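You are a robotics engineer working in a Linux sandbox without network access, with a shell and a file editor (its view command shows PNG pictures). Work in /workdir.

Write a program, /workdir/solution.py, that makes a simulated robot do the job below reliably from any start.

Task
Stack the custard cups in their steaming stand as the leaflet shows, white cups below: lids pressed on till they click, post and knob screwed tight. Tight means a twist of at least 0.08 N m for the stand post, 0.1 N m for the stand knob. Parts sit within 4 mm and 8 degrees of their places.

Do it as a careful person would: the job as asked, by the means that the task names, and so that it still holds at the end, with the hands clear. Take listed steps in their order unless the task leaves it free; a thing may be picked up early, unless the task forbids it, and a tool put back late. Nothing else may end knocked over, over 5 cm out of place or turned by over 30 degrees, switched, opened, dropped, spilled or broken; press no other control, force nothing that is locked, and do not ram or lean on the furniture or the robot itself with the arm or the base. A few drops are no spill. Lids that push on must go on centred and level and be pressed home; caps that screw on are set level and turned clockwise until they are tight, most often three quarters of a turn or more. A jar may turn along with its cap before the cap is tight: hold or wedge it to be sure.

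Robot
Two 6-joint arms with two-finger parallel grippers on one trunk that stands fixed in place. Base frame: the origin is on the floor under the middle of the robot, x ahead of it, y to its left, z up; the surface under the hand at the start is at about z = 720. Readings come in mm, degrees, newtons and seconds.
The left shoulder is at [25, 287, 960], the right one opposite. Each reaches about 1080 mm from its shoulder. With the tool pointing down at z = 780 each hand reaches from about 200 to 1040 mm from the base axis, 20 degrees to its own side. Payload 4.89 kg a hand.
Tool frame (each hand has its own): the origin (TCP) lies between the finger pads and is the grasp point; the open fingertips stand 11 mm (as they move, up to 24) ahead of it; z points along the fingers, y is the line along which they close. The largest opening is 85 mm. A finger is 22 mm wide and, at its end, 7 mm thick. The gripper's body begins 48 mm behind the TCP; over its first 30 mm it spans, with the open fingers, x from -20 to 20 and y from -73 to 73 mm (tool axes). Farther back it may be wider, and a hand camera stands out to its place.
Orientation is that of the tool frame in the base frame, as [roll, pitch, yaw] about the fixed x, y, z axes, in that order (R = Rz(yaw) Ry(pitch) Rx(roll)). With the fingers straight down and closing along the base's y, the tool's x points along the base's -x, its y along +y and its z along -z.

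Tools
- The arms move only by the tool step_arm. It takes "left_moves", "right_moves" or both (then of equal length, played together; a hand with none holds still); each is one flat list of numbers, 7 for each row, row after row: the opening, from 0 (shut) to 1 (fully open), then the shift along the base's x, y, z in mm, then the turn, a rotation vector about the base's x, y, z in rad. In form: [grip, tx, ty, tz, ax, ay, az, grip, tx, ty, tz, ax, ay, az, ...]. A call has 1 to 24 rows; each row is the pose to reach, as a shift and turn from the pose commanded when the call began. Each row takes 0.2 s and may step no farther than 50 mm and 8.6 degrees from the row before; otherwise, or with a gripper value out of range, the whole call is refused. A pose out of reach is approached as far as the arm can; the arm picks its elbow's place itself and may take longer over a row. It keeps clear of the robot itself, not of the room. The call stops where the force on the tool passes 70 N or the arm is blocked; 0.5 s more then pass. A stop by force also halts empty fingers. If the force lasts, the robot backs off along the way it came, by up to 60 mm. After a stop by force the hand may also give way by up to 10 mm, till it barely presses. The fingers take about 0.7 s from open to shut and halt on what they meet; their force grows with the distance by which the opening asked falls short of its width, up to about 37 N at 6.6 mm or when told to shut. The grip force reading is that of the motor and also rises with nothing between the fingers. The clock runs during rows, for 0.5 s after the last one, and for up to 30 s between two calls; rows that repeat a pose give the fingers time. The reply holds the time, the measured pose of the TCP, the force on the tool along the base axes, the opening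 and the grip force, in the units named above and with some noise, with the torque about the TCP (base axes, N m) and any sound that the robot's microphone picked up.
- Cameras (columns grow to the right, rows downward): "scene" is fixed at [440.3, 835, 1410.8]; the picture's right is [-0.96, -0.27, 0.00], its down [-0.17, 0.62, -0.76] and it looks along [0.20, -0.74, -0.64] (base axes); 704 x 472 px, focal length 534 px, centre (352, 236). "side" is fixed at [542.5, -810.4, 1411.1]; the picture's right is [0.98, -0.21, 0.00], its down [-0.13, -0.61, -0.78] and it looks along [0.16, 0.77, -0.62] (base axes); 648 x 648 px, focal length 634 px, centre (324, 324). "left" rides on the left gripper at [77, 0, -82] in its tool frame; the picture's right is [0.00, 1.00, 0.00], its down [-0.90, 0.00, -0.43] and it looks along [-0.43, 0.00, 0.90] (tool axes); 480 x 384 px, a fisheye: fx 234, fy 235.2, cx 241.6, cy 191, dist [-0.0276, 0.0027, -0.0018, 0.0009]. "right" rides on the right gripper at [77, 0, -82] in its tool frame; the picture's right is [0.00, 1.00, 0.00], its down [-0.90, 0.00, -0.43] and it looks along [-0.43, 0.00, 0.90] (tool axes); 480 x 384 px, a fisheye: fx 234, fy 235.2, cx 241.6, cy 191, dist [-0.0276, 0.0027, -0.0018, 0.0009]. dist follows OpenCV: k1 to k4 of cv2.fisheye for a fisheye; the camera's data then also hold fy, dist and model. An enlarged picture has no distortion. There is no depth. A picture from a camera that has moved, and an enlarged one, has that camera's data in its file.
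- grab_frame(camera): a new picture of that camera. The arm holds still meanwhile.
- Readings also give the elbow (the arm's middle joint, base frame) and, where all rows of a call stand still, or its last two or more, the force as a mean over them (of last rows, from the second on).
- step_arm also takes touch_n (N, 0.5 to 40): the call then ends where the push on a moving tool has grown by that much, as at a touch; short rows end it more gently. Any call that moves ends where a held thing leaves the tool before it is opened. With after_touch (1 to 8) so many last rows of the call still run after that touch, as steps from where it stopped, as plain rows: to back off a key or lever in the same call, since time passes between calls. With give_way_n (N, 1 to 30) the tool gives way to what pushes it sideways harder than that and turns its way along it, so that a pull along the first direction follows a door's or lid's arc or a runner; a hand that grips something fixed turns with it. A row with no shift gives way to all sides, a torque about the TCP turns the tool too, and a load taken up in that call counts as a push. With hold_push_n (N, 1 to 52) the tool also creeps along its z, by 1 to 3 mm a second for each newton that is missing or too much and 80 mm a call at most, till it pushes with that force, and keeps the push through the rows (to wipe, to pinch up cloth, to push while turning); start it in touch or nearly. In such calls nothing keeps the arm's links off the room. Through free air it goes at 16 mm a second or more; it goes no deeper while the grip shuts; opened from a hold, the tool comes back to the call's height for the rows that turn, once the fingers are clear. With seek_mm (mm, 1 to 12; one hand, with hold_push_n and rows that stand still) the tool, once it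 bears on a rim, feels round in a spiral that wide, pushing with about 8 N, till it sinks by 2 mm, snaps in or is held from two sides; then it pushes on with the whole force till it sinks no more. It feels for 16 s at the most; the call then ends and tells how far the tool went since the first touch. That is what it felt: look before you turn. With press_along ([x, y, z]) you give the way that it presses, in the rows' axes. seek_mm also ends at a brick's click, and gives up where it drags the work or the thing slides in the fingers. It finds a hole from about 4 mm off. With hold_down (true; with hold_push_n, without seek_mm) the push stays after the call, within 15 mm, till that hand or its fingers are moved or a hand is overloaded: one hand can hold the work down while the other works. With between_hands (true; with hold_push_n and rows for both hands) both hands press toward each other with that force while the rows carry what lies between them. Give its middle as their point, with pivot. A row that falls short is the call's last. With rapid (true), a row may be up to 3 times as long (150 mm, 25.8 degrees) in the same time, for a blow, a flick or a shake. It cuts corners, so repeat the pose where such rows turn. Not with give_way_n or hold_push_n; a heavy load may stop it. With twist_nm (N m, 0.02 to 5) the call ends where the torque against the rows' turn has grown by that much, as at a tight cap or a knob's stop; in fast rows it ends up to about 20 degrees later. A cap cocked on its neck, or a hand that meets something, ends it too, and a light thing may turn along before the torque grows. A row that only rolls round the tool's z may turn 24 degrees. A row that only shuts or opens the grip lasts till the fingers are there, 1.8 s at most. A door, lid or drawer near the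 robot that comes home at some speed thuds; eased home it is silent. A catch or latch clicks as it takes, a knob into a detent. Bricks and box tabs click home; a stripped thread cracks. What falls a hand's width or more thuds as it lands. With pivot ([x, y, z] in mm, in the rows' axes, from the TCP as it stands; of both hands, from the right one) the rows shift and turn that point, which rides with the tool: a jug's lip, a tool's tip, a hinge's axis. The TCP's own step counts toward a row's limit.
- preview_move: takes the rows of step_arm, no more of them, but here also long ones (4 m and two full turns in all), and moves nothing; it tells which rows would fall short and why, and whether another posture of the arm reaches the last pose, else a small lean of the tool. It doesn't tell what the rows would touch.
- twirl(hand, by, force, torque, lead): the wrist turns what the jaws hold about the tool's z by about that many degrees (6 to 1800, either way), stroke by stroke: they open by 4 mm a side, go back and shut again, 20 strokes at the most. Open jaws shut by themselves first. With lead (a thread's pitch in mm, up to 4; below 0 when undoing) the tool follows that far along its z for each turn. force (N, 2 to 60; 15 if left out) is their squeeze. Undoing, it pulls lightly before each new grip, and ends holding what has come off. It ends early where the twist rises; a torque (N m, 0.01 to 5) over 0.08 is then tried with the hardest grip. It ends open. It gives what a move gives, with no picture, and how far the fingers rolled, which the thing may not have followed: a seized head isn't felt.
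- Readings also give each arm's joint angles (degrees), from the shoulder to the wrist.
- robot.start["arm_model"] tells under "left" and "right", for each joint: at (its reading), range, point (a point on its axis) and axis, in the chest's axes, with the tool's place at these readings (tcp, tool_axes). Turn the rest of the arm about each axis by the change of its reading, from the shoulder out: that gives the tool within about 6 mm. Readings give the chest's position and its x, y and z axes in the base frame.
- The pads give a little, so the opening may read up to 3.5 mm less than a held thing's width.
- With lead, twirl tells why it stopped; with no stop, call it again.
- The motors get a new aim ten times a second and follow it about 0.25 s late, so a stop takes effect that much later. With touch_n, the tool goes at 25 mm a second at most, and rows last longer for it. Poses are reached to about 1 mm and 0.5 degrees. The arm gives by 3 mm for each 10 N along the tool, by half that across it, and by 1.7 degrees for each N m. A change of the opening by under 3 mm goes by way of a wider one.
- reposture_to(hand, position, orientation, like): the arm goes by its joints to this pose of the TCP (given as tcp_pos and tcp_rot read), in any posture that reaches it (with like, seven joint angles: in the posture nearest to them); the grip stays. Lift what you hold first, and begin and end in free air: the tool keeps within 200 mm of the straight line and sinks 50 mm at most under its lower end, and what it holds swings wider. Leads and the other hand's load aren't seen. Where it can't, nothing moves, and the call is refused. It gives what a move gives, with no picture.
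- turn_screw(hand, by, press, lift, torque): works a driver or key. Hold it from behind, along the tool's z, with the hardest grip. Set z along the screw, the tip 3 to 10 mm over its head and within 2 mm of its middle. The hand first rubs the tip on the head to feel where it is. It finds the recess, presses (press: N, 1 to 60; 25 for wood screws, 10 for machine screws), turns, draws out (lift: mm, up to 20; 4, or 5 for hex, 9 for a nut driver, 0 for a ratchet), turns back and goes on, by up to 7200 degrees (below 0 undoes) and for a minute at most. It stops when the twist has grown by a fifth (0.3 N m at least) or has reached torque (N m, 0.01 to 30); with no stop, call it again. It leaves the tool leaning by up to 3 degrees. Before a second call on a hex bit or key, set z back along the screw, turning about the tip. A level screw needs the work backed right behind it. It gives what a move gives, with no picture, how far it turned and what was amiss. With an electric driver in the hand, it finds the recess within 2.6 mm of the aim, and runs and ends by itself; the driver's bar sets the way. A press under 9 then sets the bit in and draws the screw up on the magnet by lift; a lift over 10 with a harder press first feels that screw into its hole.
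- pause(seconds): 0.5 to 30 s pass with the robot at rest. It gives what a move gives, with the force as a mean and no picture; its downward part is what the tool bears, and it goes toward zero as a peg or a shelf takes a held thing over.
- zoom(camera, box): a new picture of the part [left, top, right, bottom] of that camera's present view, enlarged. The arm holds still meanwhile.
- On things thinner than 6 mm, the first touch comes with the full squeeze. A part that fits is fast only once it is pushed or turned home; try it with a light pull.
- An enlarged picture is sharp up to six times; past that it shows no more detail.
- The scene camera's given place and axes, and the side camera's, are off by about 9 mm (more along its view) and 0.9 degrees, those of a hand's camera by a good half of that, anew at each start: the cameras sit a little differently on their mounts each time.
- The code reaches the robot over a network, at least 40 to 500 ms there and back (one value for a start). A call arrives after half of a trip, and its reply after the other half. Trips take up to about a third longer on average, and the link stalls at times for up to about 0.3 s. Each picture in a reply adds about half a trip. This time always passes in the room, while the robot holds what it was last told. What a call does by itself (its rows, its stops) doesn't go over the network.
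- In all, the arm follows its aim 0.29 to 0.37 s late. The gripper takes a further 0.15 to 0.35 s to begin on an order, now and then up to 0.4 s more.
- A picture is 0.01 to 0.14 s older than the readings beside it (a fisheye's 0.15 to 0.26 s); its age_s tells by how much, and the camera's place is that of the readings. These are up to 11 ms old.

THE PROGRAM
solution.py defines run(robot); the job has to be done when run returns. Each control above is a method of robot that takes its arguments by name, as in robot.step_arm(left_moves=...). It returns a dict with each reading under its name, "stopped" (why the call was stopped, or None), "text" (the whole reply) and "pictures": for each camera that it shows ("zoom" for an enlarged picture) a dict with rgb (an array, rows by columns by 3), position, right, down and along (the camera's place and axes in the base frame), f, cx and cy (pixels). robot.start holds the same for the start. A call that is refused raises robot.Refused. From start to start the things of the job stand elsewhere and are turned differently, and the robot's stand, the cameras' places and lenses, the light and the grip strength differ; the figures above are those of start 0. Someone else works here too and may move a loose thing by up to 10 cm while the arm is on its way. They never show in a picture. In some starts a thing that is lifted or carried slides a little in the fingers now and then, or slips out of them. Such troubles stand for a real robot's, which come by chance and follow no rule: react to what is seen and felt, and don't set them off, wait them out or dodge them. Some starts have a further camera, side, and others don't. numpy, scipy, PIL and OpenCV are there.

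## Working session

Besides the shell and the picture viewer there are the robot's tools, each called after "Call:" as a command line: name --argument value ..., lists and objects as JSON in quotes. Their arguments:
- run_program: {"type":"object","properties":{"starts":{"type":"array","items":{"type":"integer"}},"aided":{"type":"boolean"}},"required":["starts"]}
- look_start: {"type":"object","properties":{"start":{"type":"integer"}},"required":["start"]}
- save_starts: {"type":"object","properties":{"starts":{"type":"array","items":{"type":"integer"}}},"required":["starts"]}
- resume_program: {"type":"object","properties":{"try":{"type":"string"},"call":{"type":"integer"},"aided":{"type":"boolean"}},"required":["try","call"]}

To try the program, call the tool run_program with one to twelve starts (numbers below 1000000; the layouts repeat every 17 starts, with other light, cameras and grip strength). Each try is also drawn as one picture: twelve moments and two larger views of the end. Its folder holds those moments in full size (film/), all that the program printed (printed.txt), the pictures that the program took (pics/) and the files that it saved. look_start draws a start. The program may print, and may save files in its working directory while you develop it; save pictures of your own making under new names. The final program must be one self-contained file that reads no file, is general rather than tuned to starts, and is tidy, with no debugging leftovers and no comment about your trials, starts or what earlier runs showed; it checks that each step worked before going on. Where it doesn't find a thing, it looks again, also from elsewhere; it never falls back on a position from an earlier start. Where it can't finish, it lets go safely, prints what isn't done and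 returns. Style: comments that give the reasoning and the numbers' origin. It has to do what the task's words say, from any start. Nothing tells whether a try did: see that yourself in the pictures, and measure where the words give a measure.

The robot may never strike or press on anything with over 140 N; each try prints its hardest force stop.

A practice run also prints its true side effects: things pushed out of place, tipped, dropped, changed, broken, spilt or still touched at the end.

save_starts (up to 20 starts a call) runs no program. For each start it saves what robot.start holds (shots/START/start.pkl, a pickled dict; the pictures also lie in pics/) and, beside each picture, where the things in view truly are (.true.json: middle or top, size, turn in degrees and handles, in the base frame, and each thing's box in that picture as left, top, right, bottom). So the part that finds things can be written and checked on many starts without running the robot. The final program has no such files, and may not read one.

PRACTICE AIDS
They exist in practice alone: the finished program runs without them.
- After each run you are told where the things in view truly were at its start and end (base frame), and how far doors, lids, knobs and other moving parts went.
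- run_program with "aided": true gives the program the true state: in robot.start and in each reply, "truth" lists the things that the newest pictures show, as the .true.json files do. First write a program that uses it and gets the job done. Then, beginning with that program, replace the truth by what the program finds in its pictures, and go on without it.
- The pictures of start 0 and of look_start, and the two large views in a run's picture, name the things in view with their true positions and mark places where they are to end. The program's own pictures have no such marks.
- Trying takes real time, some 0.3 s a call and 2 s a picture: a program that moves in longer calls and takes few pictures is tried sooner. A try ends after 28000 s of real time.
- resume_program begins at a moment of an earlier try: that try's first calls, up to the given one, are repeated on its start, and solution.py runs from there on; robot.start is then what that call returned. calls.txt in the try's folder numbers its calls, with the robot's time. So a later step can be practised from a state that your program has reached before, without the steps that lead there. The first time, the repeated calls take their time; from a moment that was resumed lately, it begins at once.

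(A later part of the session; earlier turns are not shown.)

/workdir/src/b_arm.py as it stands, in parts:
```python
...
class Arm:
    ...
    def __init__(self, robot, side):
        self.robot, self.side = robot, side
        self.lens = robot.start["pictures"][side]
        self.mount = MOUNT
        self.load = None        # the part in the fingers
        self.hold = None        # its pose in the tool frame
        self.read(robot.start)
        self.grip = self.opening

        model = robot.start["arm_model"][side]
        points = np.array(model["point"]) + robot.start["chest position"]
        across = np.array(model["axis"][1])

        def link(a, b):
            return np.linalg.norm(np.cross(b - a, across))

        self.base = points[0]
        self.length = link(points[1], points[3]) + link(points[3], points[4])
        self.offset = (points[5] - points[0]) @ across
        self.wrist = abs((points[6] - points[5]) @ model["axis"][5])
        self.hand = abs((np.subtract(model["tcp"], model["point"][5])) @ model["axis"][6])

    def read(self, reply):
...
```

Call:
run_program --starts '[1,2,3,4,5,6,7,9,10,12,13,17]' --aided true

```text
start 1: the program crashed; ended at 3 s after 2 calls; force stops 0; side effects: none; picture: runs/006_start1/film.png
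truly, at the start (base frame, mm): stand foot middle [828.0, 140.0, 742.0], turned -90.0 degrees; cup tier middle [833.0, 348.0, 756.0], turned -90.0 degrees; vanilla custard cup middle [687.0, 288.0, 749.0], turned 113.0 degrees; vanilla custard cup middle [690.0, 213.0, 749.0], turned -90.0 degrees; vanilla custard cup middle [690.0, 121.0, 749.0], turned -90.0 degrees; cup tier middle [848.0, -59.0, 756.0], turned 5.0 degrees; chocolate custard cup middle [690.0, -1.0, 749.0], turned -90.0 degrees; chocolate custard cup middle [690.0, -93.0, 749.0], turned -90.0 degrees; chocolate custard cup middle [614.0, -270.0, 749.0], turned -120.0 degrees; drip cover middle [660.0, 475.0, 737.0], turned -90.0 degrees; stand post middle [868.0, -230.0, 799.0], turned -90.0 degrees; cup lid middle [606.0, 305.0, 734.0], turned -90.0 degrees; cup lid middle [606.0, 213.0, 734.0], turned -90.0 degrees; cup lid middle [601.0, 87.0, 734.0], turned -112.0 degrees; cup lid middle [752.0, -243.0, 734.0], turned 98.0 degrees; cup lid middle [605.0, -55.0, 734.0], turned 105.0 degrees
truly, at the end (base frame, mm): stand foot middle [828.0, 140.0, 742.0], turned -90.0 degrees; cup tier middle [833.0, 348.0, 756.0], turned -90.0 degrees; vanilla custard cup middle [687.0, 288.0, 749.0], turned 113.0 degrees; vanilla custard cup middle [690.0, 213.0, 749.0], turned -90.0 degrees; vanilla custard cup middle [690.0, 121.0, 749.0], turned -90.0 degrees; cup tier middle [848.0, -59.0, 756.0], turned 5.0 degrees; chocolate custard cup middle [690.0, -1.0, 749.0], turned -90.0 degrees; chocolate custard cup middle [690.0, -93.0, 749.0], turned -90.0 degrees; chocolate custard cup middle [614.0, -270.0, 749.0], turned -120.0 degrees; drip cover middle [660.0, 475.0, 737.0], turned -90.0 degrees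; stand post middle [868.0, -230.0, 799.0], turned -90.0 degrees; cup lid middle [606.0, 305.0, 734.0], turned -90.0 degrees; cup lid middle [606.0, 213.0, 734.0], turned -90.0 degrees; cup lid middle [601.0, 87.0, 734.0], turned -112.0 degrees; cup lid middle [752.0, -243.0, 734.0], turned 98.0 degrees; cup lid middle [605.0, -55.0, 734.0], turned 105.0 degrees
Traceback (most recent call last):
  File "solution.py", line 443, in run
    for s,sg in (('right',-1),('left',1)): arms[s].move(handpose((500,sg*520,1080)))
                                           ~~~~~~~~~~~~^^^^^^^^^^^^^^^^^^^^^^^^^^^^^
  File "solution.py", line 332, in move
    stopped = self.read(self.robot.step_arm(
                        ~~~~~~~~~~~~~~~~~~~^
Refused: 1.0023529411764707 is not a number from 0 to 1

start 2: the program crashed; ended at 0 s after 1 calls; force stops 0; side effects: none; picture: runs/006_start2/film.png
truly, at the start (base frame, mm): stand foot middle [878.0, 40.0, 742.0], turned -90.0 degrees; cup tier middle [883.0, 248.0, 756.0], turned -90.0 degrees; vanilla custard cup middle [740.0, 205.0, 749.0], turned -90.0 degrees; vanilla custard cup middle [740.0, 113.0, 749.0], turned -90.0 degrees; vanilla custard cup middle [740.0, 21.0, 749.0], turned -90.0 degrees; cup tier middle [899.0, -147.0, 756.0], turned -89.0 degrees; chocolate custard cup middle [660.0, -11.0, 749.0], turned 94.0 degrees; chocolate custard cup middle [746.0, -98.0, 749.0], turned -5.0 degrees; chocolate custard cup middle [1058.0, -272.0, 741.0], turned 15.0 degrees; drip cover middle [677.0, 466.0, 737.0], turned -46.0 degrees; stand post middle [918.0, -330.0, 799.0], turned -90.0 degrees; cup lid middle [633.0, 216.0, 734.0], turned 35.0 degrees; cup lid middle [658.0, 72.0, 734.0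], turned 82.0 degrees; cup lid middle [638.0, -198.0, 734.0], turned 116.0 degrees; cup lid middle [662.0, -86.0, 734.0], turned 171.0 degrees; cup lid middle [761.0, -410.0, 731.0], turned -113.0 degrees
truly, at the end (base frame, mm): stand foot middle [878.0, 40.0, 742.0], turned -90.0 degrees; cup tier middle [883.0, 248.0, 756.0], turned -90.0 degrees; vanilla custard cup middle [740.0, 205.0, 749.0], turned -90.0 degrees; vanilla custard cup middle [740.0, 113.0, 749.0], turned -90.0 degrees; vanilla custard cup middle [740.0, 21.0, 749.0], turned -90.0 degrees; cup tier middle [899.0, -147.0, 756.0], turned -89.0 degrees; chocolate custard cup middle [660.0, -11.0, 749.0], turned 94.0 degrees; chocolate custard cup middle [746.0, -98.0, 749.0], turned -5.0 degrees; chocolate custard cup middle [1058.0, -272.0, 741.0], turned 15.0 degrees; drip cover middle [677.0, 466.0, 737.0], turned -46.0 degrees; stand post middle [918.0, -330.0, 799.0], turned -90.0 degrees; cup lid middle [633.0, 216.0, 734.0], turned 35.0 degrees; cup lid middle [658.0, 72.0, 734.0], turned 82.0 degrees; cup lid middle [638.0, -198.0, 734.0], turned 116.0 degrees; cup lid middle [662.0, -86.0, 734.0], turned 171.0 degrees; cup lid middle [761.0, -410.0, 731.0], turned -113.0 degrees
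Traceback (most recent call last):
  File "solution.py", line 443, in run
    for s,sg in (('right',-1),('left',1)): arms[s].move(handpose((500,sg*520,1080)))
                                           ~~~~~~~~~~~~^^^^^^^^^^^^^^^^^^^^^^^^^^^^^
  File "solution.py", line 332, in move
    stopped = self.read(self.robot.step_arm(
                        ~~~~~~~~~~~~~~~~~~~^
Refused: 1.0035294117647058 is not a number from 0 to 1

start 3: the program crashed; ended at 0 s after 1 calls; force stops 0; side effects: none; picture: runs/006_start3/film.png
truly, at the start (base frame, mm): stand foot middle [875.0, 108.0, 742.0], turned -88.0 degrees; cup tier middle [875.0, 316.0, 756.0], turned -88.0 degrees; vanilla custard cup middle [734.0, 230.0, 749.0], turned 167.0 degrees; vanilla custard cup middle [846.0, 450.0, 749.0], turned 87.0 degrees; vanilla custard cup middle [738.0, 85.0, 749.0], turned -88.0 degrees; cup tier middle [873.0, -85.0, 756.0], turned -177.0 degrees; chocolate custard cup middle [734.0, -16.0, 749.0], turned -169.0 degrees; chocolate custard cup middle [821.0, -249.0, 749.0], turned -98.0 degrees; chocolate custard cup middle [851.0, -408.0, 741.0], turned -149.0 degrees; drip cover middle [698.0, 438.0, 737.0], turned -88.0 degrees; stand post middle [925.0, -261.0, 799.0], turned -88.0 degrees; cup lid middle [649.0, 267.0, 734.0], turned -88.0 degrees; cup lid middle [651.0, 175.0, 734.0], turned -88.0 degrees; cup lid middle [611.0, 76.0, 733.0], turned 43.0 degrees; cup lid middle [656.0, -20.0, 734.0], turned 81.0 degrees; cup lid middle [643.0, -146.0, 734.0], turned 24.0 degrees
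truly, at the end (base frame, mm): stand foot middle [875.0, 108.0, 742.0], turned -88.0 degrees; cup tier middle [875.0, 316.0, 756.0], turned -88.0 degrees; vanilla custard cup middle [734.0, 230.0, 749.0], turned 167.0 degrees; vanilla custard cup middle [846.0, 450.0, 749.0], turned 87.0 degrees; vanilla custard cup middle [738.0, 85.0, 749.0], turned -88.0 degrees; cup tier middle [873.0, -85.0, 756.0], turned -177.0 degrees; chocolate custard cup middle [734.0, -16.0, 749.0], turned -169.0 degrees; chocolate custard cup middle [821.0, -249.0, 749.0], turned -98.0 degrees; chocolate custard cup middle [851.0, -408.0, 741.0], turned -149.0 degrees; drip cover middle [698.0, 438.0, 737.0], turned -88.0 degrees; stand post middle [925.0, -261.0, 799.0], turned -88.0 degrees; cup lid middle [649.0, 267.0, 734.0], turned -88.0 degrees; cup lid middle [651.0, 175.0, 734.0], turned -88.0 degrees; cup lid middle [611.0, 76.0, 733.0], turned 43.0 degrees; cup lid middle [656.0, -20.0, 734.0], turned 81.0 degrees; cup lid middle [643.0, -146.0, 734.0], turned 24.0 degrees
Traceback (most recent call last):
  File "solution.py", line 443, in run
    for s,sg in (('right',-1),('left',1)): arms[s].move(handpose((500,sg*520,1080)))
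                                           ~~~~~~~~~~~~^^^^^^^^^^^^^^^^^^^^^^^^^^^^^
  File "solution.py", line 332, in move
    stopped = self.read(self.robot.step_arm(
                        ~~~~~~~~~~~~~~~~~~~^
Refused: 1.0023529411764707 is not a number from 0 to 1

start 4: the program crashed; ended at 0 s after 1 calls; force stops 0; side effects: none; picture: runs/006_start4/film.png
truly, at the start (base frame, mm): stand foot middle [928.0, 140.0, 742.0], turned -90.0 degrees; cup tier middle [933.0, 348.0, 756.0], turned -90.0 degrees; vanilla custard cup middle [790.0, 305.0, 749.0], turned -90.0 degrees; vanilla custard cup middle [790.0, 213.0, 749.0], turned -90.0 degrees; vanilla custard cup middle [700.0, 300.0, 749.0], turned 166.0 degrees; cup tier middle [933.0, -68.0, 756.0], turned -90.0 degrees; chocolate custard cup middle [769.0, 17.0, 749.0], turned 89.0 degrees; chocolate custard cup middle [1044.0, -269.0, 746.0], turned 148.0 degrees; chocolate custard cup middle [780.0, 91.0, 749.0], turned -66.0 degrees; drip cover middle [760.0, 475.0, 737.0], turned -90.0 degrees; stand post middle [968.0, -230.0, 799.0], turned -90.0 degrees; cup lid middle [914.0, 490.0, 734.0], turned -59.0 degrees; cup lid middle [673.0, 223.0, 734.0], turned 1.0 degrees; cup lid middle [670.0, 126.0, 734.0], turned -146.0 degrees; cup lid middle [673.0, 9.0, 734.0], turned 41.0 degrees; cup lid middle [802.0, -102.0, 734.0], turned 77.0 degrees
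truly, at the end (base frame, mm): stand foot middle [928.0, 140.0, 742.0], turned -90.0 degrees; cup tier middle [933.0, 348.0, 756.0], turned -90.0 degrees; vanilla custard cup middle [790.0, 305.0, 749.0], turned -90.0 degrees; vanilla custard cup middle [790.0, 213.0, 749.0], turned -90.0 degrees; vanilla custard cup middle [700.0, 300.0, 749.0], turned 166.0 degrees; cup tier middle [933.0, -68.0, 756.0], turned -90.0 degrees; chocolate custard cup middle [769.0, 17.0, 749.0], turned 89.0 degrees; chocolate custard cup middle [1044.0, -269.0, 746.0], turned 148.0 degrees; chocolate custard cup middle [780.0, 91.0, 749.0], turned -66.0 degrees; drip cover middle [760.0, 475.0, 737.0], turned -90.0 degrees; stand post middle [968.0, -230.0, 799.0], turned -90.0 degrees; cup lid middle [914.0, 490.0, 734.0], turned -59.0 degrees; cup lid middle [673.0, 223.0, 734.0], turned 1.0 degrees; cup lid middle [670.0, 126.0, 734.0], turned -146.0 degrees; cup lid middle [673.0, 9.0, 734.0], turned 41.0 degrees; cup lid middle [802.0, -102.0, 734.0], turned 77.0 degrees
Traceback (most recent call last):
  File "solution.py", line 443, in run
    for s,sg in (('right',-1),('left',1)): arms[s].move(handpose((500,sg*520,1080)))
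                                           ~~~~~~~~~~~~^^^^^^^^^^^^^^^^^^^^^^^^^^^^^
  File "solution.py", line 332, in move
    stopped = self.read(self.robot.step_arm(
                        ~~~~~~~~~~~~~~~~~~~^
Refused: 1.0035294117647058 is not a number from 0 to 1

start 5: the program crashed; ended at 0 s after 1 calls; force stops 0; side effects: none; picture: runs/006_start5/film.png
truly, at the start (base frame, mm): stand foot middle [878.0, 140.0, 742.0], turned -90.0 degrees; cup tier middle [880.0, 446.0, 756.0], turned -89.0 degrees; vanilla custard cup middle [740.0, 305.0, 749.0], turned -90.0 degrees; vanilla custard cup middle [740.0, 213.0, 749.0], turned -90.0 degrees; vanilla custard cup middle [740.0, 121.0, 749.0], turned -90.0 degrees; cup tier middle [883.0, -68.0, 756.0], turned -90.0 degrees; chocolate custard cup middle [727.0, 15.0, 749.0], turned -107.0 degrees; chocolate custard cup middle [918.0, -336.0, 741.0], turned 48.0 degrees; chocolate custard cup middle [974.0, -203.0, 749.0], turned 1.0 degrees; drip cover middle [671.0, 457.0, 737.0], turned -65.0 degrees; stand post middle [918.0, -230.0, 799.0], turned -90.0 degrees; cup lid middle [656.0, 305.0, 734.0], turned -90.0 degrees; cup lid middle [656.0, 213.0, 734.0], turned -90.0 degrees; cup lid middle [656.0, 121.0, 734.0], turned -90.0 degrees; cup lid middle [639.0, 33.0, 734.0], turned -5.0 degrees; cup lid middle [656.0, -93.0, 734.0], turned -90.0 degrees
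truly, at the end (base frame, mm): stand foot middle [878.0, 140.0, 742.0], turned -90.0 degrees; cup tier middle [880.0, 446.0, 756.0], turned -89.0 degrees; vanilla custard cup middle [740.0, 305.0, 749.0], turned -90.0 degrees; vanilla custard cup middle [740.0, 213.0, 749.0], turned -90.0 degrees; vanilla custard cup middle [740.0, 121.0, 749.0], turned -90.0 degrees; cup tier middle [883.0, -68.0, 756.0], turned -90.0 degrees; chocolate custard cup middle [727.0, 15.0, 749.0], turned -107.0 degrees; chocolate custard cup middle [918.0, -336.0, 741.0], turned 48.0 degrees; chocolate custard cup middle [974.0, -203.0, 749.0], turned 1.0 degrees; drip cover middle [671.0, 457.0, 737.0], turned -65.0 degrees; stand post middle [918.0, -230.0, 799.0], turned -90.0 degrees; cup lid middle [656.0, 305.0, 734.0], turned -90.0 degrees; cup lid middle [656.0, 213.0, 734.0], turned -90.0 degrees; cup lid middle [656.0, 121.0, 734.0], turned -90.0 degrees; cup lid middle [639.0, 33.0, 734.0], turned -5.0 degrees; cup lid middle [656.0, -93.0, 734.0], turned -90.0 degrees
Traceback (most recent call last):
  File "solution.py", line 443, in run
    for s,sg in (('right',-1),('left',1)): arms[s].move(handpose((500,sg*520,1080)))
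                                           ~~~~~~~~~~~~^^^^^^^^^^^^^^^^^^^^^^^^^^^^^
  File "solution.py", line 332, in move
    stopped = self.read(self.robot.step_arm(
                        ~~~~~~~~~~~~~~~~~~~^
Refused: 1.0023529411764707 is not a number from 0 to 1

start 6: the program ran to its end; ended at 68 s after 37 calls; force stops 0; side effects: none; picture: runs/006_start6/film.png
truly, at the start (base frame, mm): stand foot middle [528.0, 190.0, 742.0], turned -90.0 degrees; cup tier middle [533.0, 398.0, 756.0], turned -90.0 degrees; vanilla custard cup middle [407.0, 353.0, 749.0], turned -92.0 degrees; vanilla custard cup middle [395.0, 428.0, 749.0], turned -5.0 degrees; vanilla custard cup middle [394.0, 197.0, 749.0], turned 93.0 degrees; cup tier middle [533.0, -18.0, 756.0], turned -90.0 degrees; chocolate custard cup middle [383.0, 103.0, 749.0], turned -2.0 degrees; chocolate custard cup middle [390.0, -43.0, 749.0], turned -90.0 degrees; chocolate custard cup middle [624.0, -156.0, 749.0], turned 1.0 degrees; drip cover middle [341.0, 558.0, 737.0], turned -1.0 degrees; stand post middle [568.0, -180.0, 799.0], turned -90.0 degrees; cup lid middle [273.0, 341.0, 734.0], turned 167.0 degrees; cup lid middle [306.0, 263.0, 734.0], turned -90.0 degrees; cup lid middle [293.0, 176.0, 734.0], turned -180.0 degrees; cup lid middle [265.0, 84.0, 734.0], turned 125.0 degrees; cup lid middle [301.0, -128.0, 734.0], turned 42.0 degrees
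truly, at the end (base frame, mm): stand foot middle [528.0, 190.0, 742.0], turned -90.0 degrees; cup tier middle [533.0, 398.0, 756.0], turned -90.0 degrees; vanilla custard cup middle [407.0, 353.0, 749.0], turned -92.0 degrees; vanilla custard cup middle [395.0, 428.0, 749.0], turned -5.0 degrees; vanilla custard cup middle [394.0, 197.0, 749.0], turned 93.0 degrees; cup tier middle [533.0, -18.0, 756.0], turned -90.0 degrees; chocolate custard cup middle [383.0, 103.0, 749.0], turned -2.0 degrees; chocolate custard cup middle [390.0, -43.0, 749.0], turned -90.0 degrees; chocolate custard cup middle [624.0, -156.0, 749.0], turned 1.0 degrees; drip cover middle [341.0, 558.0, 737.0], turned -1.0 degrees; stand post middle [568.0, -180.0, 799.0], turned -90.0 degrees; cup lid middle [273.0, 341.0, 734.0], turned 167.0 degrees; cup lid middle [306.0, 263.0, 734.0], turned -90.0 degrees; cup lid middle [293.0, 176.0, 734.0], turned -180.0 degrees; cup lid middle [265.0, 84.0, 734.0], turned 125.0 degrees; cup lid middle [301.0, -128.0, 734.0], turned 42.0 degrees
None [ 388. -200. 1060.] [ 387.8 -200.  1056.4] (array(421.50454698), np.float64(-15.441294851149118)) [15.8, -20.4, 0.0, 122.3, 111.8, 92.8, 15.5]
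None [ 388.   60. 1060.] [ 388.4   61.1 1061. ] (array(265.2214129), np.float64(-44.96988788625899)) [45.3, 8.6, 0.0, 95.2, 110.9, 97.0, 45.0]
None [-0.9 -2.1  1.7] [241.7  12. ] [56.7, 22.6, 0.0, 90.5, 113.1, 90.3, -11.9]
None [ 0.1  0.2 -2.6] [432.7  14.3] [52.8, 24.9, 0.0, 124.0, 173.2, 83.3, -14.3]
None [-1.   0.6  0.4] [232.1  68.8] [64.4, 35.7, 0.0, 88.6, 118.7, 104.0, -68.8]
None [ 0.5 -1.   0.4] [286.9  77.1] [56.5, 34.7, 0.0, 99.2, 134.0, 90.1, -77.1]
None [1.6 0.9 0.4] [284.5 -53. ] [56.5, 34.9, 0.0, 98.8, 133.8, 90.1, 53.1]
None [ 0.3 -0.6 -0.4] [272.4 -53. ] [56.5, 28.9, 0.0, 96.5, 125.5, 90.1, 53.1]
None [ 388.  580. 1060.] [ 388.2  580.4 1060.2] (array(433.20618499), np.float64(-53.243046845917796)) [-53.5, -26.4, 0.0, 124.1, 103.7, 81.8, -53.2]
None [ 388.  320. 1060.] [ 391.3  318.9 1059.4] (array(450.14604669), np.float64(-6.332743484176307)) [-6.5, -29.8, 0.0, 126.9, 106.9, 89.0, -6.4]
None [-1.1  2.2  1.8] [-1000.    -36.7] [-16.6, -46.0, 0.0, 144.4, 98.2, 90.0, -36.8]
None [ 28.2 -12.1  87.3] [-1000.    -46.1] [-26.0, -59.1, 0.0, 152.7, 98.0, 85.3, -46.1]
None [-0.1 -0.7  2.1] [612.1  18.9] [-25.4, -20.2, 0.0, 151.4, 116.7, 85.3, 18.8]
None [ 9.2  9.7 20.9] [-1000.    23.] [-21.5, -22.2, 0.0, 158.9, 130.5, 87.1, 23.0]
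None [ 7.4  7.9 17.9] [-1000.     10.1] [-19.2, -20.9, 0.0, 159.1, 132.4, 88.7, 10.0]
None [ 0.5 -0.4  0.7] [-1000.   -100.9] [-15.7, -37.6, 0.0, 156.6, 119.2, 90.0, -101.0]

start 7: the program crashed; ended at 3 s after 2 calls; force stops 0; side effects: none; picture: runs/006_start7/film.png
truly, at the start (base frame, mm): stand foot middle [940.0, 143.0, 742.0], turned -90.0 degrees; cup tier middle [945.0, 351.0, 756.0], turned -90.0 degrees; vanilla custard cup middle [797.0, 342.0, 749.0], turned -120.0 degrees; vanilla custard cup middle [802.0, 216.0, 749.0], turned -90.0 degrees; vanilla custard cup middle [802.0, 124.0, 749.0], turned -90.0 degrees; cup tier middle [945.0, -65.0, 756.0], turned -90.0 degrees; chocolate custard cup middle [802.0, 2.0, 749.0], turned -90.0 degrees; chocolate custard cup middle [918.0, -203.0, 749.0], turned -173.0 degrees; chocolate custard cup middle [961.0, -276.0, 749.0], turned 93.0 degrees; drip cover middle [740.0, 512.0, 737.0], turned -108.0 degrees; stand post middle [980.0, -227.0, 799.0], turned -90.0 degrees; cup lid middle [684.0, 322.0, 734.0], turned 141.0 degrees; cup lid middle [718.0, 216.0, 734.0], turned -90.0 degrees; cup lid middle [713.0, 114.0, 734.0], turned 90.0 degrees; cup lid middle [718.0, 2.0, 734.0], turned -90.0 degrees; cup lid middle [757.0, -89.0, 734.0], turned -159.0 degrees
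truly, at the end (base frame, mm): stand foot middle [940.0, 143.0, 742.0], turned -90.0 degrees; cup tier middle [945.0, 351.0, 756.0], turned -90.0 degrees; vanilla custard cup middle [797.0, 342.0, 749.0], turned -120.0 degrees; vanilla custard cup middle [802.0, 216.0, 749.0], turned -90.0 degrees; vanilla custard cup middle [802.0, 124.0, 749.0], turned -90.0 degrees; cup tier middle [945.0, -65.0, 756.0], turned -90.0 degrees; chocolate custard cup middle [802.0, 2.0, 749.0], turned -90.0 degrees; chocolate custard cup middle [918.0, -203.0, 749.0], turned -173.0 degrees; chocolate custard cup middle [961.0, -276.0, 749.0], turned 93.0 degrees; drip cover middle [740.0, 512.0, 737.0], turned -108.0 degrees; stand post middle [980.0, -227.0, 799.0], turned -90.0 degrees; cup lid middle [684.0, 322.0, 734.0], turned 141.0 degrees; cup lid middle [718.0, 216.0, 734.0], turned -90.0 degrees; cup lid middle [713.0, 114.0, 734.0], turned 90.0 degrees; cup lid middle [718.0, 2.0, 734.0], turned -90.0 degrees; cup lid middle [757.0, -89.0, 734.0], turned -159.0 degrees
Traceback (most recent call last):
  File "solution.py", line 443, in run
    for s,sg in (('right',-1),('left',1)): arms[s].move(handpose((500,sg*520,1080)))
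                                           ~~~~~~~~~~~~^^^^^^^^^^^^^^^^^^^^^^^^^^^^^
  File "solution.py", line 332, in move
    stopped = self.read(self.robot.step_arm(
                        ~~~~~~~~~~~~~~~~~~~^
Refused: 1.0011764705882353 is not a number from 0 to 1

start 9: the program crashed; ended at 0 s after 1 calls; force stops 0; side effects: none; picture: runs/006_start9/film.png
truly, at the start (base frame, mm): stand foot middle [931.0, 199.0, 742.0], turned -89.0 degrees; cup tier middle [932.0, 407.0, 756.0], turned -89.0 degrees; vanilla custard cup middle [797.0, 469.0, 749.0], turned 15.0 degrees; vanilla custard cup middle [792.0, 269.0, 749.0], turned -89.0 degrees; vanilla custard cup middle [794.0, 339.0, 749.0], turned 170.0 degrees; cup tier middle [940.0, -9.0, 756.0], turned -89.0 degrees; chocolate custard cup middle [768.0, 83.0, 749.0], turned -66.0 degrees; chocolate custard cup middle [715.0, -210.0, 749.0], turned -36.0 degrees; chocolate custard cup middle [864.0, -310.0, 741.0], turned 75.0 degrees; drip cover middle [718.0, 612.0, 737.0], turned -78.0 degrees; stand post middle [979.0, -170.0, 799.0], turned -89.0 degrees; cup lid middle [703.0, 382.0, 734.0], turned 33.0 degrees; cup lid middle [686.0, 278.0, 734.0], turned 116.0 degrees; cup lid middle [710.0, 175.0, 734.0], turned -89.0 degrees; cup lid middle [811.0, -56.0, 734.0], turned 95.0 degrees; cup lid middle [672.0, 35.0, 734.0], turned -117.0 degrees
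truly, at the end (base frame, mm): stand foot middle [931.0, 199.0, 742.0], turned -89.0 degrees; cup tier middle [932.0, 407.0, 756.0], turned -89.0 degrees; vanilla custard cup middle [797.0, 469.0, 749.0], turned 15.0 degrees; vanilla custard cup middle [792.0, 269.0, 749.0], turned -89.0 degrees; vanilla custard cup middle [794.0, 339.0, 749.0], turned 170.0 degrees; cup tier middle [940.0, -9.0, 756.0], turned -89.0 degrees; chocolate custard cup middle [768.0, 83.0, 749.0], turned -66.0 degrees; chocolate custard cup middle [715.0, -210.0, 749.0], turned -36.0 degrees; chocolate custard cup middle [864.0, -310.0, 741.0], turned 75.0 degrees; drip cover middle [718.0, 612.0, 737.0], turned -78.0 degrees; stand post middle [979.0, -170.0, 799.0], turned -89.0 degrees; cup lid middle [703.0, 382.0, 734.0], turned 33.0 degrees; cup lid middle [686.0, 278.0, 734.0], turned 116.0 degrees; cup lid middle [710.0, 175.0, 734.0], turned -89.0 degrees; cup lid middle [811.0, -56.0, 734.0], turned 95.0 degrees; cup lid middle [672.0, 35.0, 734.0], turned -117.0 degrees
Traceback (most recent call last):
  File "solution.py", line 443, in run
    for s,sg in (('right',-1),('left',1)): arms[s].move(handpose((500,sg*520,1080)))
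                                           ~~~~~~~~~~~~^^^^^^^^^^^^^^^^^^^^^^^^^^^^^
  File "solution.py", line 332, in move
    stopped = self.read(self.robot.step_arm(
                        ~~~~~~~~~~~~~~~~~~~^
Refused: 1.0035294117647058 is not a number from 0 to 1

start 10: the program crashed; ended at 0 s after 1 calls; force stops 0; side effects: none; picture: runs/006_start10/film.png
truly, at the start (base frame, mm): stand foot middle [928.0, 190.0, 742.0], turned -90.0 degrees; cup tier middle [933.0, 398.0, 756.0], turned -90.0 degrees; vanilla custard cup middle [792.0, 372.0, 749.0], turned -173.0 degrees; vanilla custard cup middle [795.0, 298.0, 749.0], turned -173.0 degrees; vanilla custard cup middle [785.0, -147.0, 749.0], turned -16.0 degrees; cup tier middle [933.0, -18.0, 756.0], turned -90.0 degrees; chocolate custard cup middle [788.0, -38.0, 749.0], turned 90.0 degrees; chocolate custard cup middle [674.0, -210.0, 749.0], turned 178.0 degrees; chocolate custard cup middle [1038.0, -207.0, 747.0], turned 85.0 degrees; drip cover middle [746.0, 590.0, 737.0], turned 98.0 degrees; stand post middle [968.0, -180.0, 799.0], turned -90.0 degrees; cup lid middle [708.0, 340.0, 734.0], turned 58.0 degrees; cup lid middle [677.0, 239.0, 734.0], turned 148.0 degrees; cup lid middle [675.0, 139.0, 734.0], turned -147.0 degrees; cup lid middle [787.0, 128.0, 734.0], turned -2.0 degrees; cup lid middle [671.0, 12.0, 734.0], turned -97.0 degrees
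truly, at the end (base frame, mm): stand foot middle [928.0, 190.0, 742.0], turned -90.0 degrees; cup tier middle [933.0, 398.0, 756.0], turned -90.0 degrees; vanilla custard cup middle [792.0, 372.0, 749.0], turned -173.0 degrees; vanilla custard cup middle [795.0, 298.0, 749.0], turned -173.0 degrees; vanilla custard cup middle [785.0, -147.0, 749.0], turned -16.0 degrees; cup tier middle [933.0, -18.0, 756.0], turned -90.0 degrees; chocolate custard cup middle [788.0, -38.0, 749.0], turned 90.0 degrees; chocolate custard cup middle [674.0, -210.0, 749.0], turned 178.0 degrees; chocolate custard cup middle [1038.0, -207.0, 747.0], turned 85.0 degrees; drip cover middle [746.0, 590.0, 737.0], turned 98.0 degrees; stand post middle [968.0, -180.0, 799.0], turned -90.0 degrees; cup lid middle [708.0, 340.0, 734.0], turned 58.0 degrees; cup lid middle [677.0, 239.0, 734.0], turned 148.0 degrees; cup lid middle [675.0, 139.0, 734.0], turned -147.0 degrees; cup lid middle [787.0, 128.0, 734.0], turned -2.0 degrees; cup lid middle [671.0, 12.0, 734.0], turned -97.0 degrees
Traceback (most recent call last):
  File "solution.py", line 443, in run
    for s,sg in (('right',-1),('left',1)): arms[s].move(handpose((500,sg*520,1080)))
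                                           ~~~~~~~~~~~~^^^^^^^^^^^^^^^^^^^^^^^^^^^^^
  File "solution.py", line 332, in move
    stopped = self.read(self.robot.step_arm(
                        ~~~~~~~~~~~~~~~~~~~^
Refused: 1.0011764705882353 is not a number from 0 to 1

start 12: the program crashed; ended at 0 s after 1 calls; force stops 0; side effects: none; picture: runs/006_start12/film.png
truly, at the start (base frame, mm): stand foot middle [878.0, 190.0, 742.0], turned -90.0 degrees; cup tier middle [883.0, 398.0, 756.0], turned -90.0 degrees; vanilla custard cup middle [629.0, 436.0, 749.0], turned -68.0 degrees; vanilla custard cup middle [667.0, 249.0, 749.0], turned -99.0 degrees; vanilla custard cup middle [740.0, 171.0, 749.0], turned -90.0 degrees; cup tier middle [883.0, -18.0, 756.0], turned -90.0 degrees; chocolate custard cup middle [625.0, -35.0, 749.0], turned 152.0 degrees; chocolate custard cup middle [805.0, -153.0, 749.0], turned 85.0 degrees; chocolate custard cup middle [705.0, -158.0, 749.0], turned -61.0 degrees; drip cover middle [757.0, 597.0, 737.0], turned 11.0 degrees; stand post middle [918.0, -180.0, 799.0], turned -90.0 degrees; cup lid middle [722.0, 389.0, 734.0], turned 177.0 degrees; cup lid middle [613.0, 330.0, 733.0], turned -92.0 degrees; cup lid middle [612.0, 151.0, 733.0], turned 71.0 degrees; cup lid middle [656.0, 49.0, 734.0], turned -90.0 degrees; cup lid middle [830.0, -282.0, 726.0], turned -124.0 degrees
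truly, at the end (base frame, mm): stand foot middle [878.0, 190.0, 742.0], turned -90.0 degrees; cup tier middle [883.0, 398.0, 756.0], turned -90.0 degrees; vanilla custard cup middle [629.0, 436.0, 749.0], turned -68.0 degrees; vanilla custard cup middle [667.0, 249.0, 749.0], turned -99.0 degrees; vanilla custard cup middle [740.0, 171.0, 749.0], turned -90.0 degrees; cup tier middle [883.0, -18.0, 756.0], turned -90.0 degrees; chocolate custard cup middle [625.0, -35.0, 749.0], turned 152.0 degrees; chocolate custard cup middle [805.0, -153.0, 749.0], turned 85.0 degrees; chocolate custard cup middle [705.0, -158.0, 749.0], turned -61.0 degrees; drip cover middle [757.0, 597.0, 737.0], turned 11.0 degrees; stand post middle [918.0, -180.0, 799.0], turned -90.0 degrees; cup lid middle [722.0, 389.0, 734.0], turned 177.0 degrees; cup lid middle [613.0, 330.0, 733.0], turned -92.0 degrees; cup lid middle [612.0, 151.0, 733.0], turned 71.0 degrees; cup lid middle [656.0, 49.0, 734.0], turned -90.0 degrees; cup lid middle [830.0, -282.0, 726.0], turned -124.0 degrees
Traceback (most recent call last):
  File "solution.py", line 443, in run
    for s,sg in (('right',-1),('left',1)): arms[s].move(handpose((500,sg*520,1080)))
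                                           ~~~~~~~~~~~~^^^^^^^^^^^^^^^^^^^^^^^^^^^^^
  File "solution.py", line 332, in move
    stopped = self.read(self.robot.step_arm(
                        ~~~~~~~~~~~~~~~~~~~^
Refused: 1.0023529411764707 is not a number from 0 to 1

start 13: the program crashed; ended at 0 s after 1 calls; force stops 0; side effects: none; picture: runs/006_start13/film.png
truly, at the start (base frame, mm): stand foot middle [828.0, 40.0, 742.0], turned -90.0 degrees; cup tier middle [833.0, 248.0, 756.0], turned -90.0 degrees; vanilla custard cup middle [690.0, 205.0, 749.0], turned -90.0 degrees; vanilla custard cup middle [690.0, 113.0, 749.0], turned -90.0 degrees; vanilla custard cup middle [690.0, 21.0, 749.0], turned -90.0 degrees; cup tier middle [833.0, -168.0, 756.0], turned -90.0 degrees; chocolate custard cup middle [690.0, -101.0, 749.0], turned -90.0 degrees; chocolate custard cup middle [835.0, -409.0, 745.0], turned -123.0 degrees; chocolate custard cup middle [701.0, -311.0, 749.0], turned 112.0 degrees; drip cover middle [621.0, 413.0, 737.0], turned 131.0 degrees; stand post middle [868.0, -330.0, 799.0], turned -90.0 degrees; cup lid middle [580.0, 239.0, 734.0], turned 54.0 degrees; cup lid middle [570.0, 111.0, 734.0], turned -78.0 degrees; cup lid middle [585.0, 13.0, 734.0], turned 153.0 degrees; cup lid middle [606.0, -101.0, 734.0], turned -90.0 degrees; cup lid middle [658.0, -403.0, 732.0], turned 134.0 degrees
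truly, at the end (base frame, mm): stand foot middle [828.0, 40.0, 742.0], turned -90.0 degrees; cup tier middle [833.0, 248.0, 756.0], turned -90.0 degrees; vanilla custard cup middle [690.0, 205.0, 749.0], turned -90.0 degrees; vanilla custard cup middle [690.0, 113.0, 749.0], turned -90.0 degrees; vanilla custard cup middle [690.0, 21.0, 749.0], turned -90.0 degrees; cup tier middle [833.0, -168.0, 756.0], turned -90.0 degrees; chocolate custard cup middle [690.0, -101.0, 749.0], turned -90.0 degrees; chocolate custard cup middle [835.0, -409.0, 745.0], turned -123.0 degrees; chocolate custard cup middle [701.0, -311.0, 749.0], turned 112.0 degrees; drip cover middle [621.0, 413.0, 737.0], turned 131.0 degrees; stand post middle [868.0, -330.0, 799.0], turned -90.0 degrees; cup lid middle [580.0, 239.0, 734.0], turned 54.0 degrees; cup lid middle [570.0, 111.0, 734.0], turned -78.0 degrees; cup lid middle [585.0, 13.0, 734.0], turned 153.0 degrees; cup lid middle [606.0, -101.0, 734.0], turned -90.0 degrees; cup lid middle [658.0, -403.0, 732.0], turned 134.0 degrees
Traceback (most recent call last):
  File "solution.py", line 443, in run
    for s,sg in (('right',-1),('left',1)): arms[s].move(handpose((500,sg*520,1080)))
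                                           ~~~~~~~~~~~~^^^^^^^^^^^^^^^^^^^^^^^^^^^^^
  File "solution.py", line 332, in move
    stopped = self.read(self.robot.step_arm(
                        ~~~~~~~~~~~~~~~~~~~^
Refused: 1.0023529411764707 is not a number from 0 to 1

start 17: the program crashed; ended at 0 s after 1 calls; force stops 0; side effects: none; picture: runs/006_start17/film.png
truly, at the start (base frame, mm): stand foot middle [830.0, 53.0, 742.0], turned -91.0 degrees; cup tier middle [840.0, 261.0, 756.0], turned -91.0 degrees; vanilla custard cup middle [826.0, 400.0, 749.0], turned -70.0 degrees; vanilla custard cup middle [694.0, 129.0, 749.0], turned -91.0 degrees; vanilla custard cup middle [604.0, -3.0, 749.0], turned 101.0 degrees; cup tier middle [831.0, -155.0, 756.0], turned -91.0 degrees; chocolate custard cup middle [674.0, -98.0, 749.0], turned -3.0 degrees; chocolate custard cup middle [835.0, -387.0, 747.0], turned -125.0 degrees; chocolate custard cup middle [676.0, -391.0, 746.0], turned 133.0 degrees; drip cover middle [669.0, 391.0, 737.0], turned -91.0 degrees; stand post middle [863.0, -318.0, 799.0], turned -91.0 degrees; cup lid middle [602.0, 252.0, 734.0], turned -120.0 degrees; cup lid middle [586.0, 135.0, 734.0], turned 117.0 degrees; cup lid middle [698.0, 245.0, 734.0], turned 113.0 degrees; cup lid middle [590.0, -97.0, 734.0], turned 166.0 degrees; cup lid middle [604.0, -176.0, 734.0], turned -91.0 degrees
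truly, at the end (base frame, mm): stand foot middle [830.0, 53.0, 742.0], turned -91.0 degrees; cup tier middle [840.0, 261.0, 756.0], turned -91.0 degrees; vanilla custard cup middle [826.0, 400.0, 749.0], turned -70.0 degrees; vanilla custard cup middle [694.0, 129.0, 749.0], turned -91.0 degrees; vanilla custard cup middle [604.0, -3.0, 749.0], turned 101.0 degrees; cup tier middle [831.0, -155.0, 756.0], turned -91.0 degrees; chocolate custard cup middle [674.0, -98.0, 749.0], turned -3.0 degrees; chocolate custard cup middle [835.0, -387.0, 747.0], turned -125.0 degrees; chocolate custard cup middle [676.0, -391.0, 746.0], turned 133.0 degrees; drip cover middle [669.0, 391.0, 737.0], turned -91.0 degrees; stand post middle [863.0, -318.0, 799.0], turned -91.0 degrees; cup lid middle [602.0, 252.0, 734.0], turned -120.0 degrees; cup lid middle [586.0, 135.0, 734.0], turned 117.0 degrees; cup lid middle [698.0, 245.0, 734.0], turned 113.0 degrees; cup lid middle [590.0, -97.0, 734.0], turned 166.0 degrees; cup lid middle [604.0, -176.0, 734.0], turned -91.0 degrees
Traceback (most recent call last):
  File "solution.py", line 443, in run
    for s,sg in (('right',-1),('left',1)): arms[s].move(handpose((500,sg*520,1080)))
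                                           ~~~~~~~~~~~~^^^^^^^^^^^^^^^^^^^^^^^^^^^^^
  File "solution.py", line 332, in move
    stopped = self.read(self.robot.step_arm(
                        ~~~~~~~~~~~~~~~~~~~^
Refused: 1.0011764705882353 is not a number from 0 to 1
```

```bash
cd /workdir; sed -i 's/self.grip = self.opening$/self.grip = min(self.opening, WIDEST)/' src/b_arm.py; sed -i "s/print(A.move(g,rest=2),g\[:3,3\].*/A.move(g,rest=2)/; s/st=A.move(g,rest=2); print(st.*/A.move(g,rest=2)/" dev/e4.py; cat src/a_base.py src/b_arm.py src/c_view.py dev/e4.py > solution.py; grep -n "A.move" dev/e4.py; python -c "import ast;ast.parse(open('solution.py').read())"; python - <<'E'
import json,glob
t=json.load(open('/workdir/shots/0/pics/'+[f for f in __import__('os').listdir('/workdir/shots/0/pics') if 'scene.true' in f][0]))
print(t if not isinstance(t,(list,dict)) else str(t)[:900])
E
```

```text
17:            A.move(g,rest=2)
24:            A.move(g,rest=2)
26:        A.move(shifted(A.pose,Z*150),handpose((500,sg*520,1080)))
{'time_s': 0.0, 'things': [{'name': 'stand foot', 'centre': [830.0, 53.0, 742.0], 'size': [176.0, 176.0, 28.0], 'yaw': -91.0, 'tilt': 0, 'foot_top_z': [728.0, 756.0], 'box': [231, 184, 318, 238]}, {'name': 'cup tier', 'centre': [839.0, 261.0, 756.0], 'size': [170.0, 166.0, 56.0], 'yaw': -91.0, 'tilt': 0, 'foot_top_z': [728.0, 784.0], 'box': [177, 248, 275, 320]}, {'name': 'vanilla custard cup', 'centre': [826.0, 400.0, 749.0], 'size': [52.0, 52.0, 42.0], 'yaw': -70.0, 'tilt': 0, 'foot_top_z': [728.0, 770.0], 'box': [172, 316, 210, 357]}, {'name': 'vanilla custard cup', 'centre': [694.0, 129.0, 749.0], 'size': [52.0, 52.0, 42.0], 'yaw': -91.0, 'tilt': 0, 'foot_top_z': [728.0, 770.0], 'box': [312, 225, 341, 258]}, {'name': 'vanilla custard cup', 'centre':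 [604.0, -2.0, 749.0], 'size': [52.0, 52.0, 42.0], 'yaw': 101.0, 'tilt': 0, 'foot_top_z': [728.0, 770.0], 'box': [376, 193, 403, 224]}, {
```

Call:
run_program --starts '[2]' --aided true

```text
start 2: the program ran to its end; ended at 65 s after 36 calls; force stops 0; side effects: none; picture: runs/007_start2/film.png
truly, at the start (base frame, mm): stand foot middle [878.0, 40.0, 742.0], turned -90.0 degrees; cup tier middle [883.0, 248.0, 756.0], turned -90.0 degrees; vanilla custard cup middle [740.0, 205.0, 749.0], turned -90.0 degrees; vanilla custard cup middle [740.0, 113.0, 749.0], turned -90.0 degrees; vanilla custard cup middle [740.0, 21.0, 749.0], turned -90.0 degrees; cup tier middle [899.0, -147.0, 756.0], turned -89.0 degrees; chocolate custard cup middle [660.0, -11.0, 749.0], turned 94.0 degrees; chocolate custard cup middle [746.0, -98.0, 749.0], turned -5.0 degrees; chocolate custard cup middle [1058.0, -272.0, 741.0], turned 15.0 degrees; drip cover middle [677.0, 466.0, 737.0], turned -46.0 degrees; stand post middle [918.0, -330.0, 799.0], turned -90.0 degrees; cup lid middle [633.0, 216.0, 734.0], turned 35.0 degrees; cup lid middle [658.0, 72.0, 734.0], turned 82.0 degrees; cup lid middle [638.0, -198.0, 734.0], turned 116.0 degrees; cup lid middle [662.0, -86.0, 734.0], turned 171.0 degrees; cup lid middle [761.0, -410.0, 731.0], turned -113.0 degrees
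truly, at the end (base frame, mm): stand foot middle [878.0, 40.0, 742.0], turned -90.0 degrees; cup tier middle [883.0, 248.0, 756.0], turned -90.0 degrees; vanilla custard cup middle [740.0, 205.0, 749.0], turned -90.0 degrees; vanilla custard cup middle [740.0, 113.0, 749.0], turned -90.0 degrees; vanilla custard cup middle [740.0, 21.0, 749.0], turned -90.0 degrees; cup tier middle [899.0, -147.0, 756.0], turned -89.0 degrees; chocolate custard cup middle [660.0, -11.0, 749.0], turned 94.0 degrees; chocolate custard cup middle [746.0, -98.0, 749.0], turned -5.0 degrees; chocolate custard cup middle [1058.0, -272.0, 741.0], turned 15.0 degrees; drip cover middle [677.0, 466.0, 737.0], turned -46.0 degrees; stand post middle [918.0, -330.0, 799.0], turned -90.0 degrees; cup lid middle [633.0, 216.0, 734.0], turned 35.0 degrees; cup lid middle [658.0, 72.0, 734.0], turned 82.0 degrees; cup lid middle [638.0, -198.0, 734.0], turned 116.0 degrees; cup lid middle [662.0, -86.0, 734.0], turned 171.0 degrees; cup lid middle [761.0, -410.0, 731.0], turned -113.0 degrees
```

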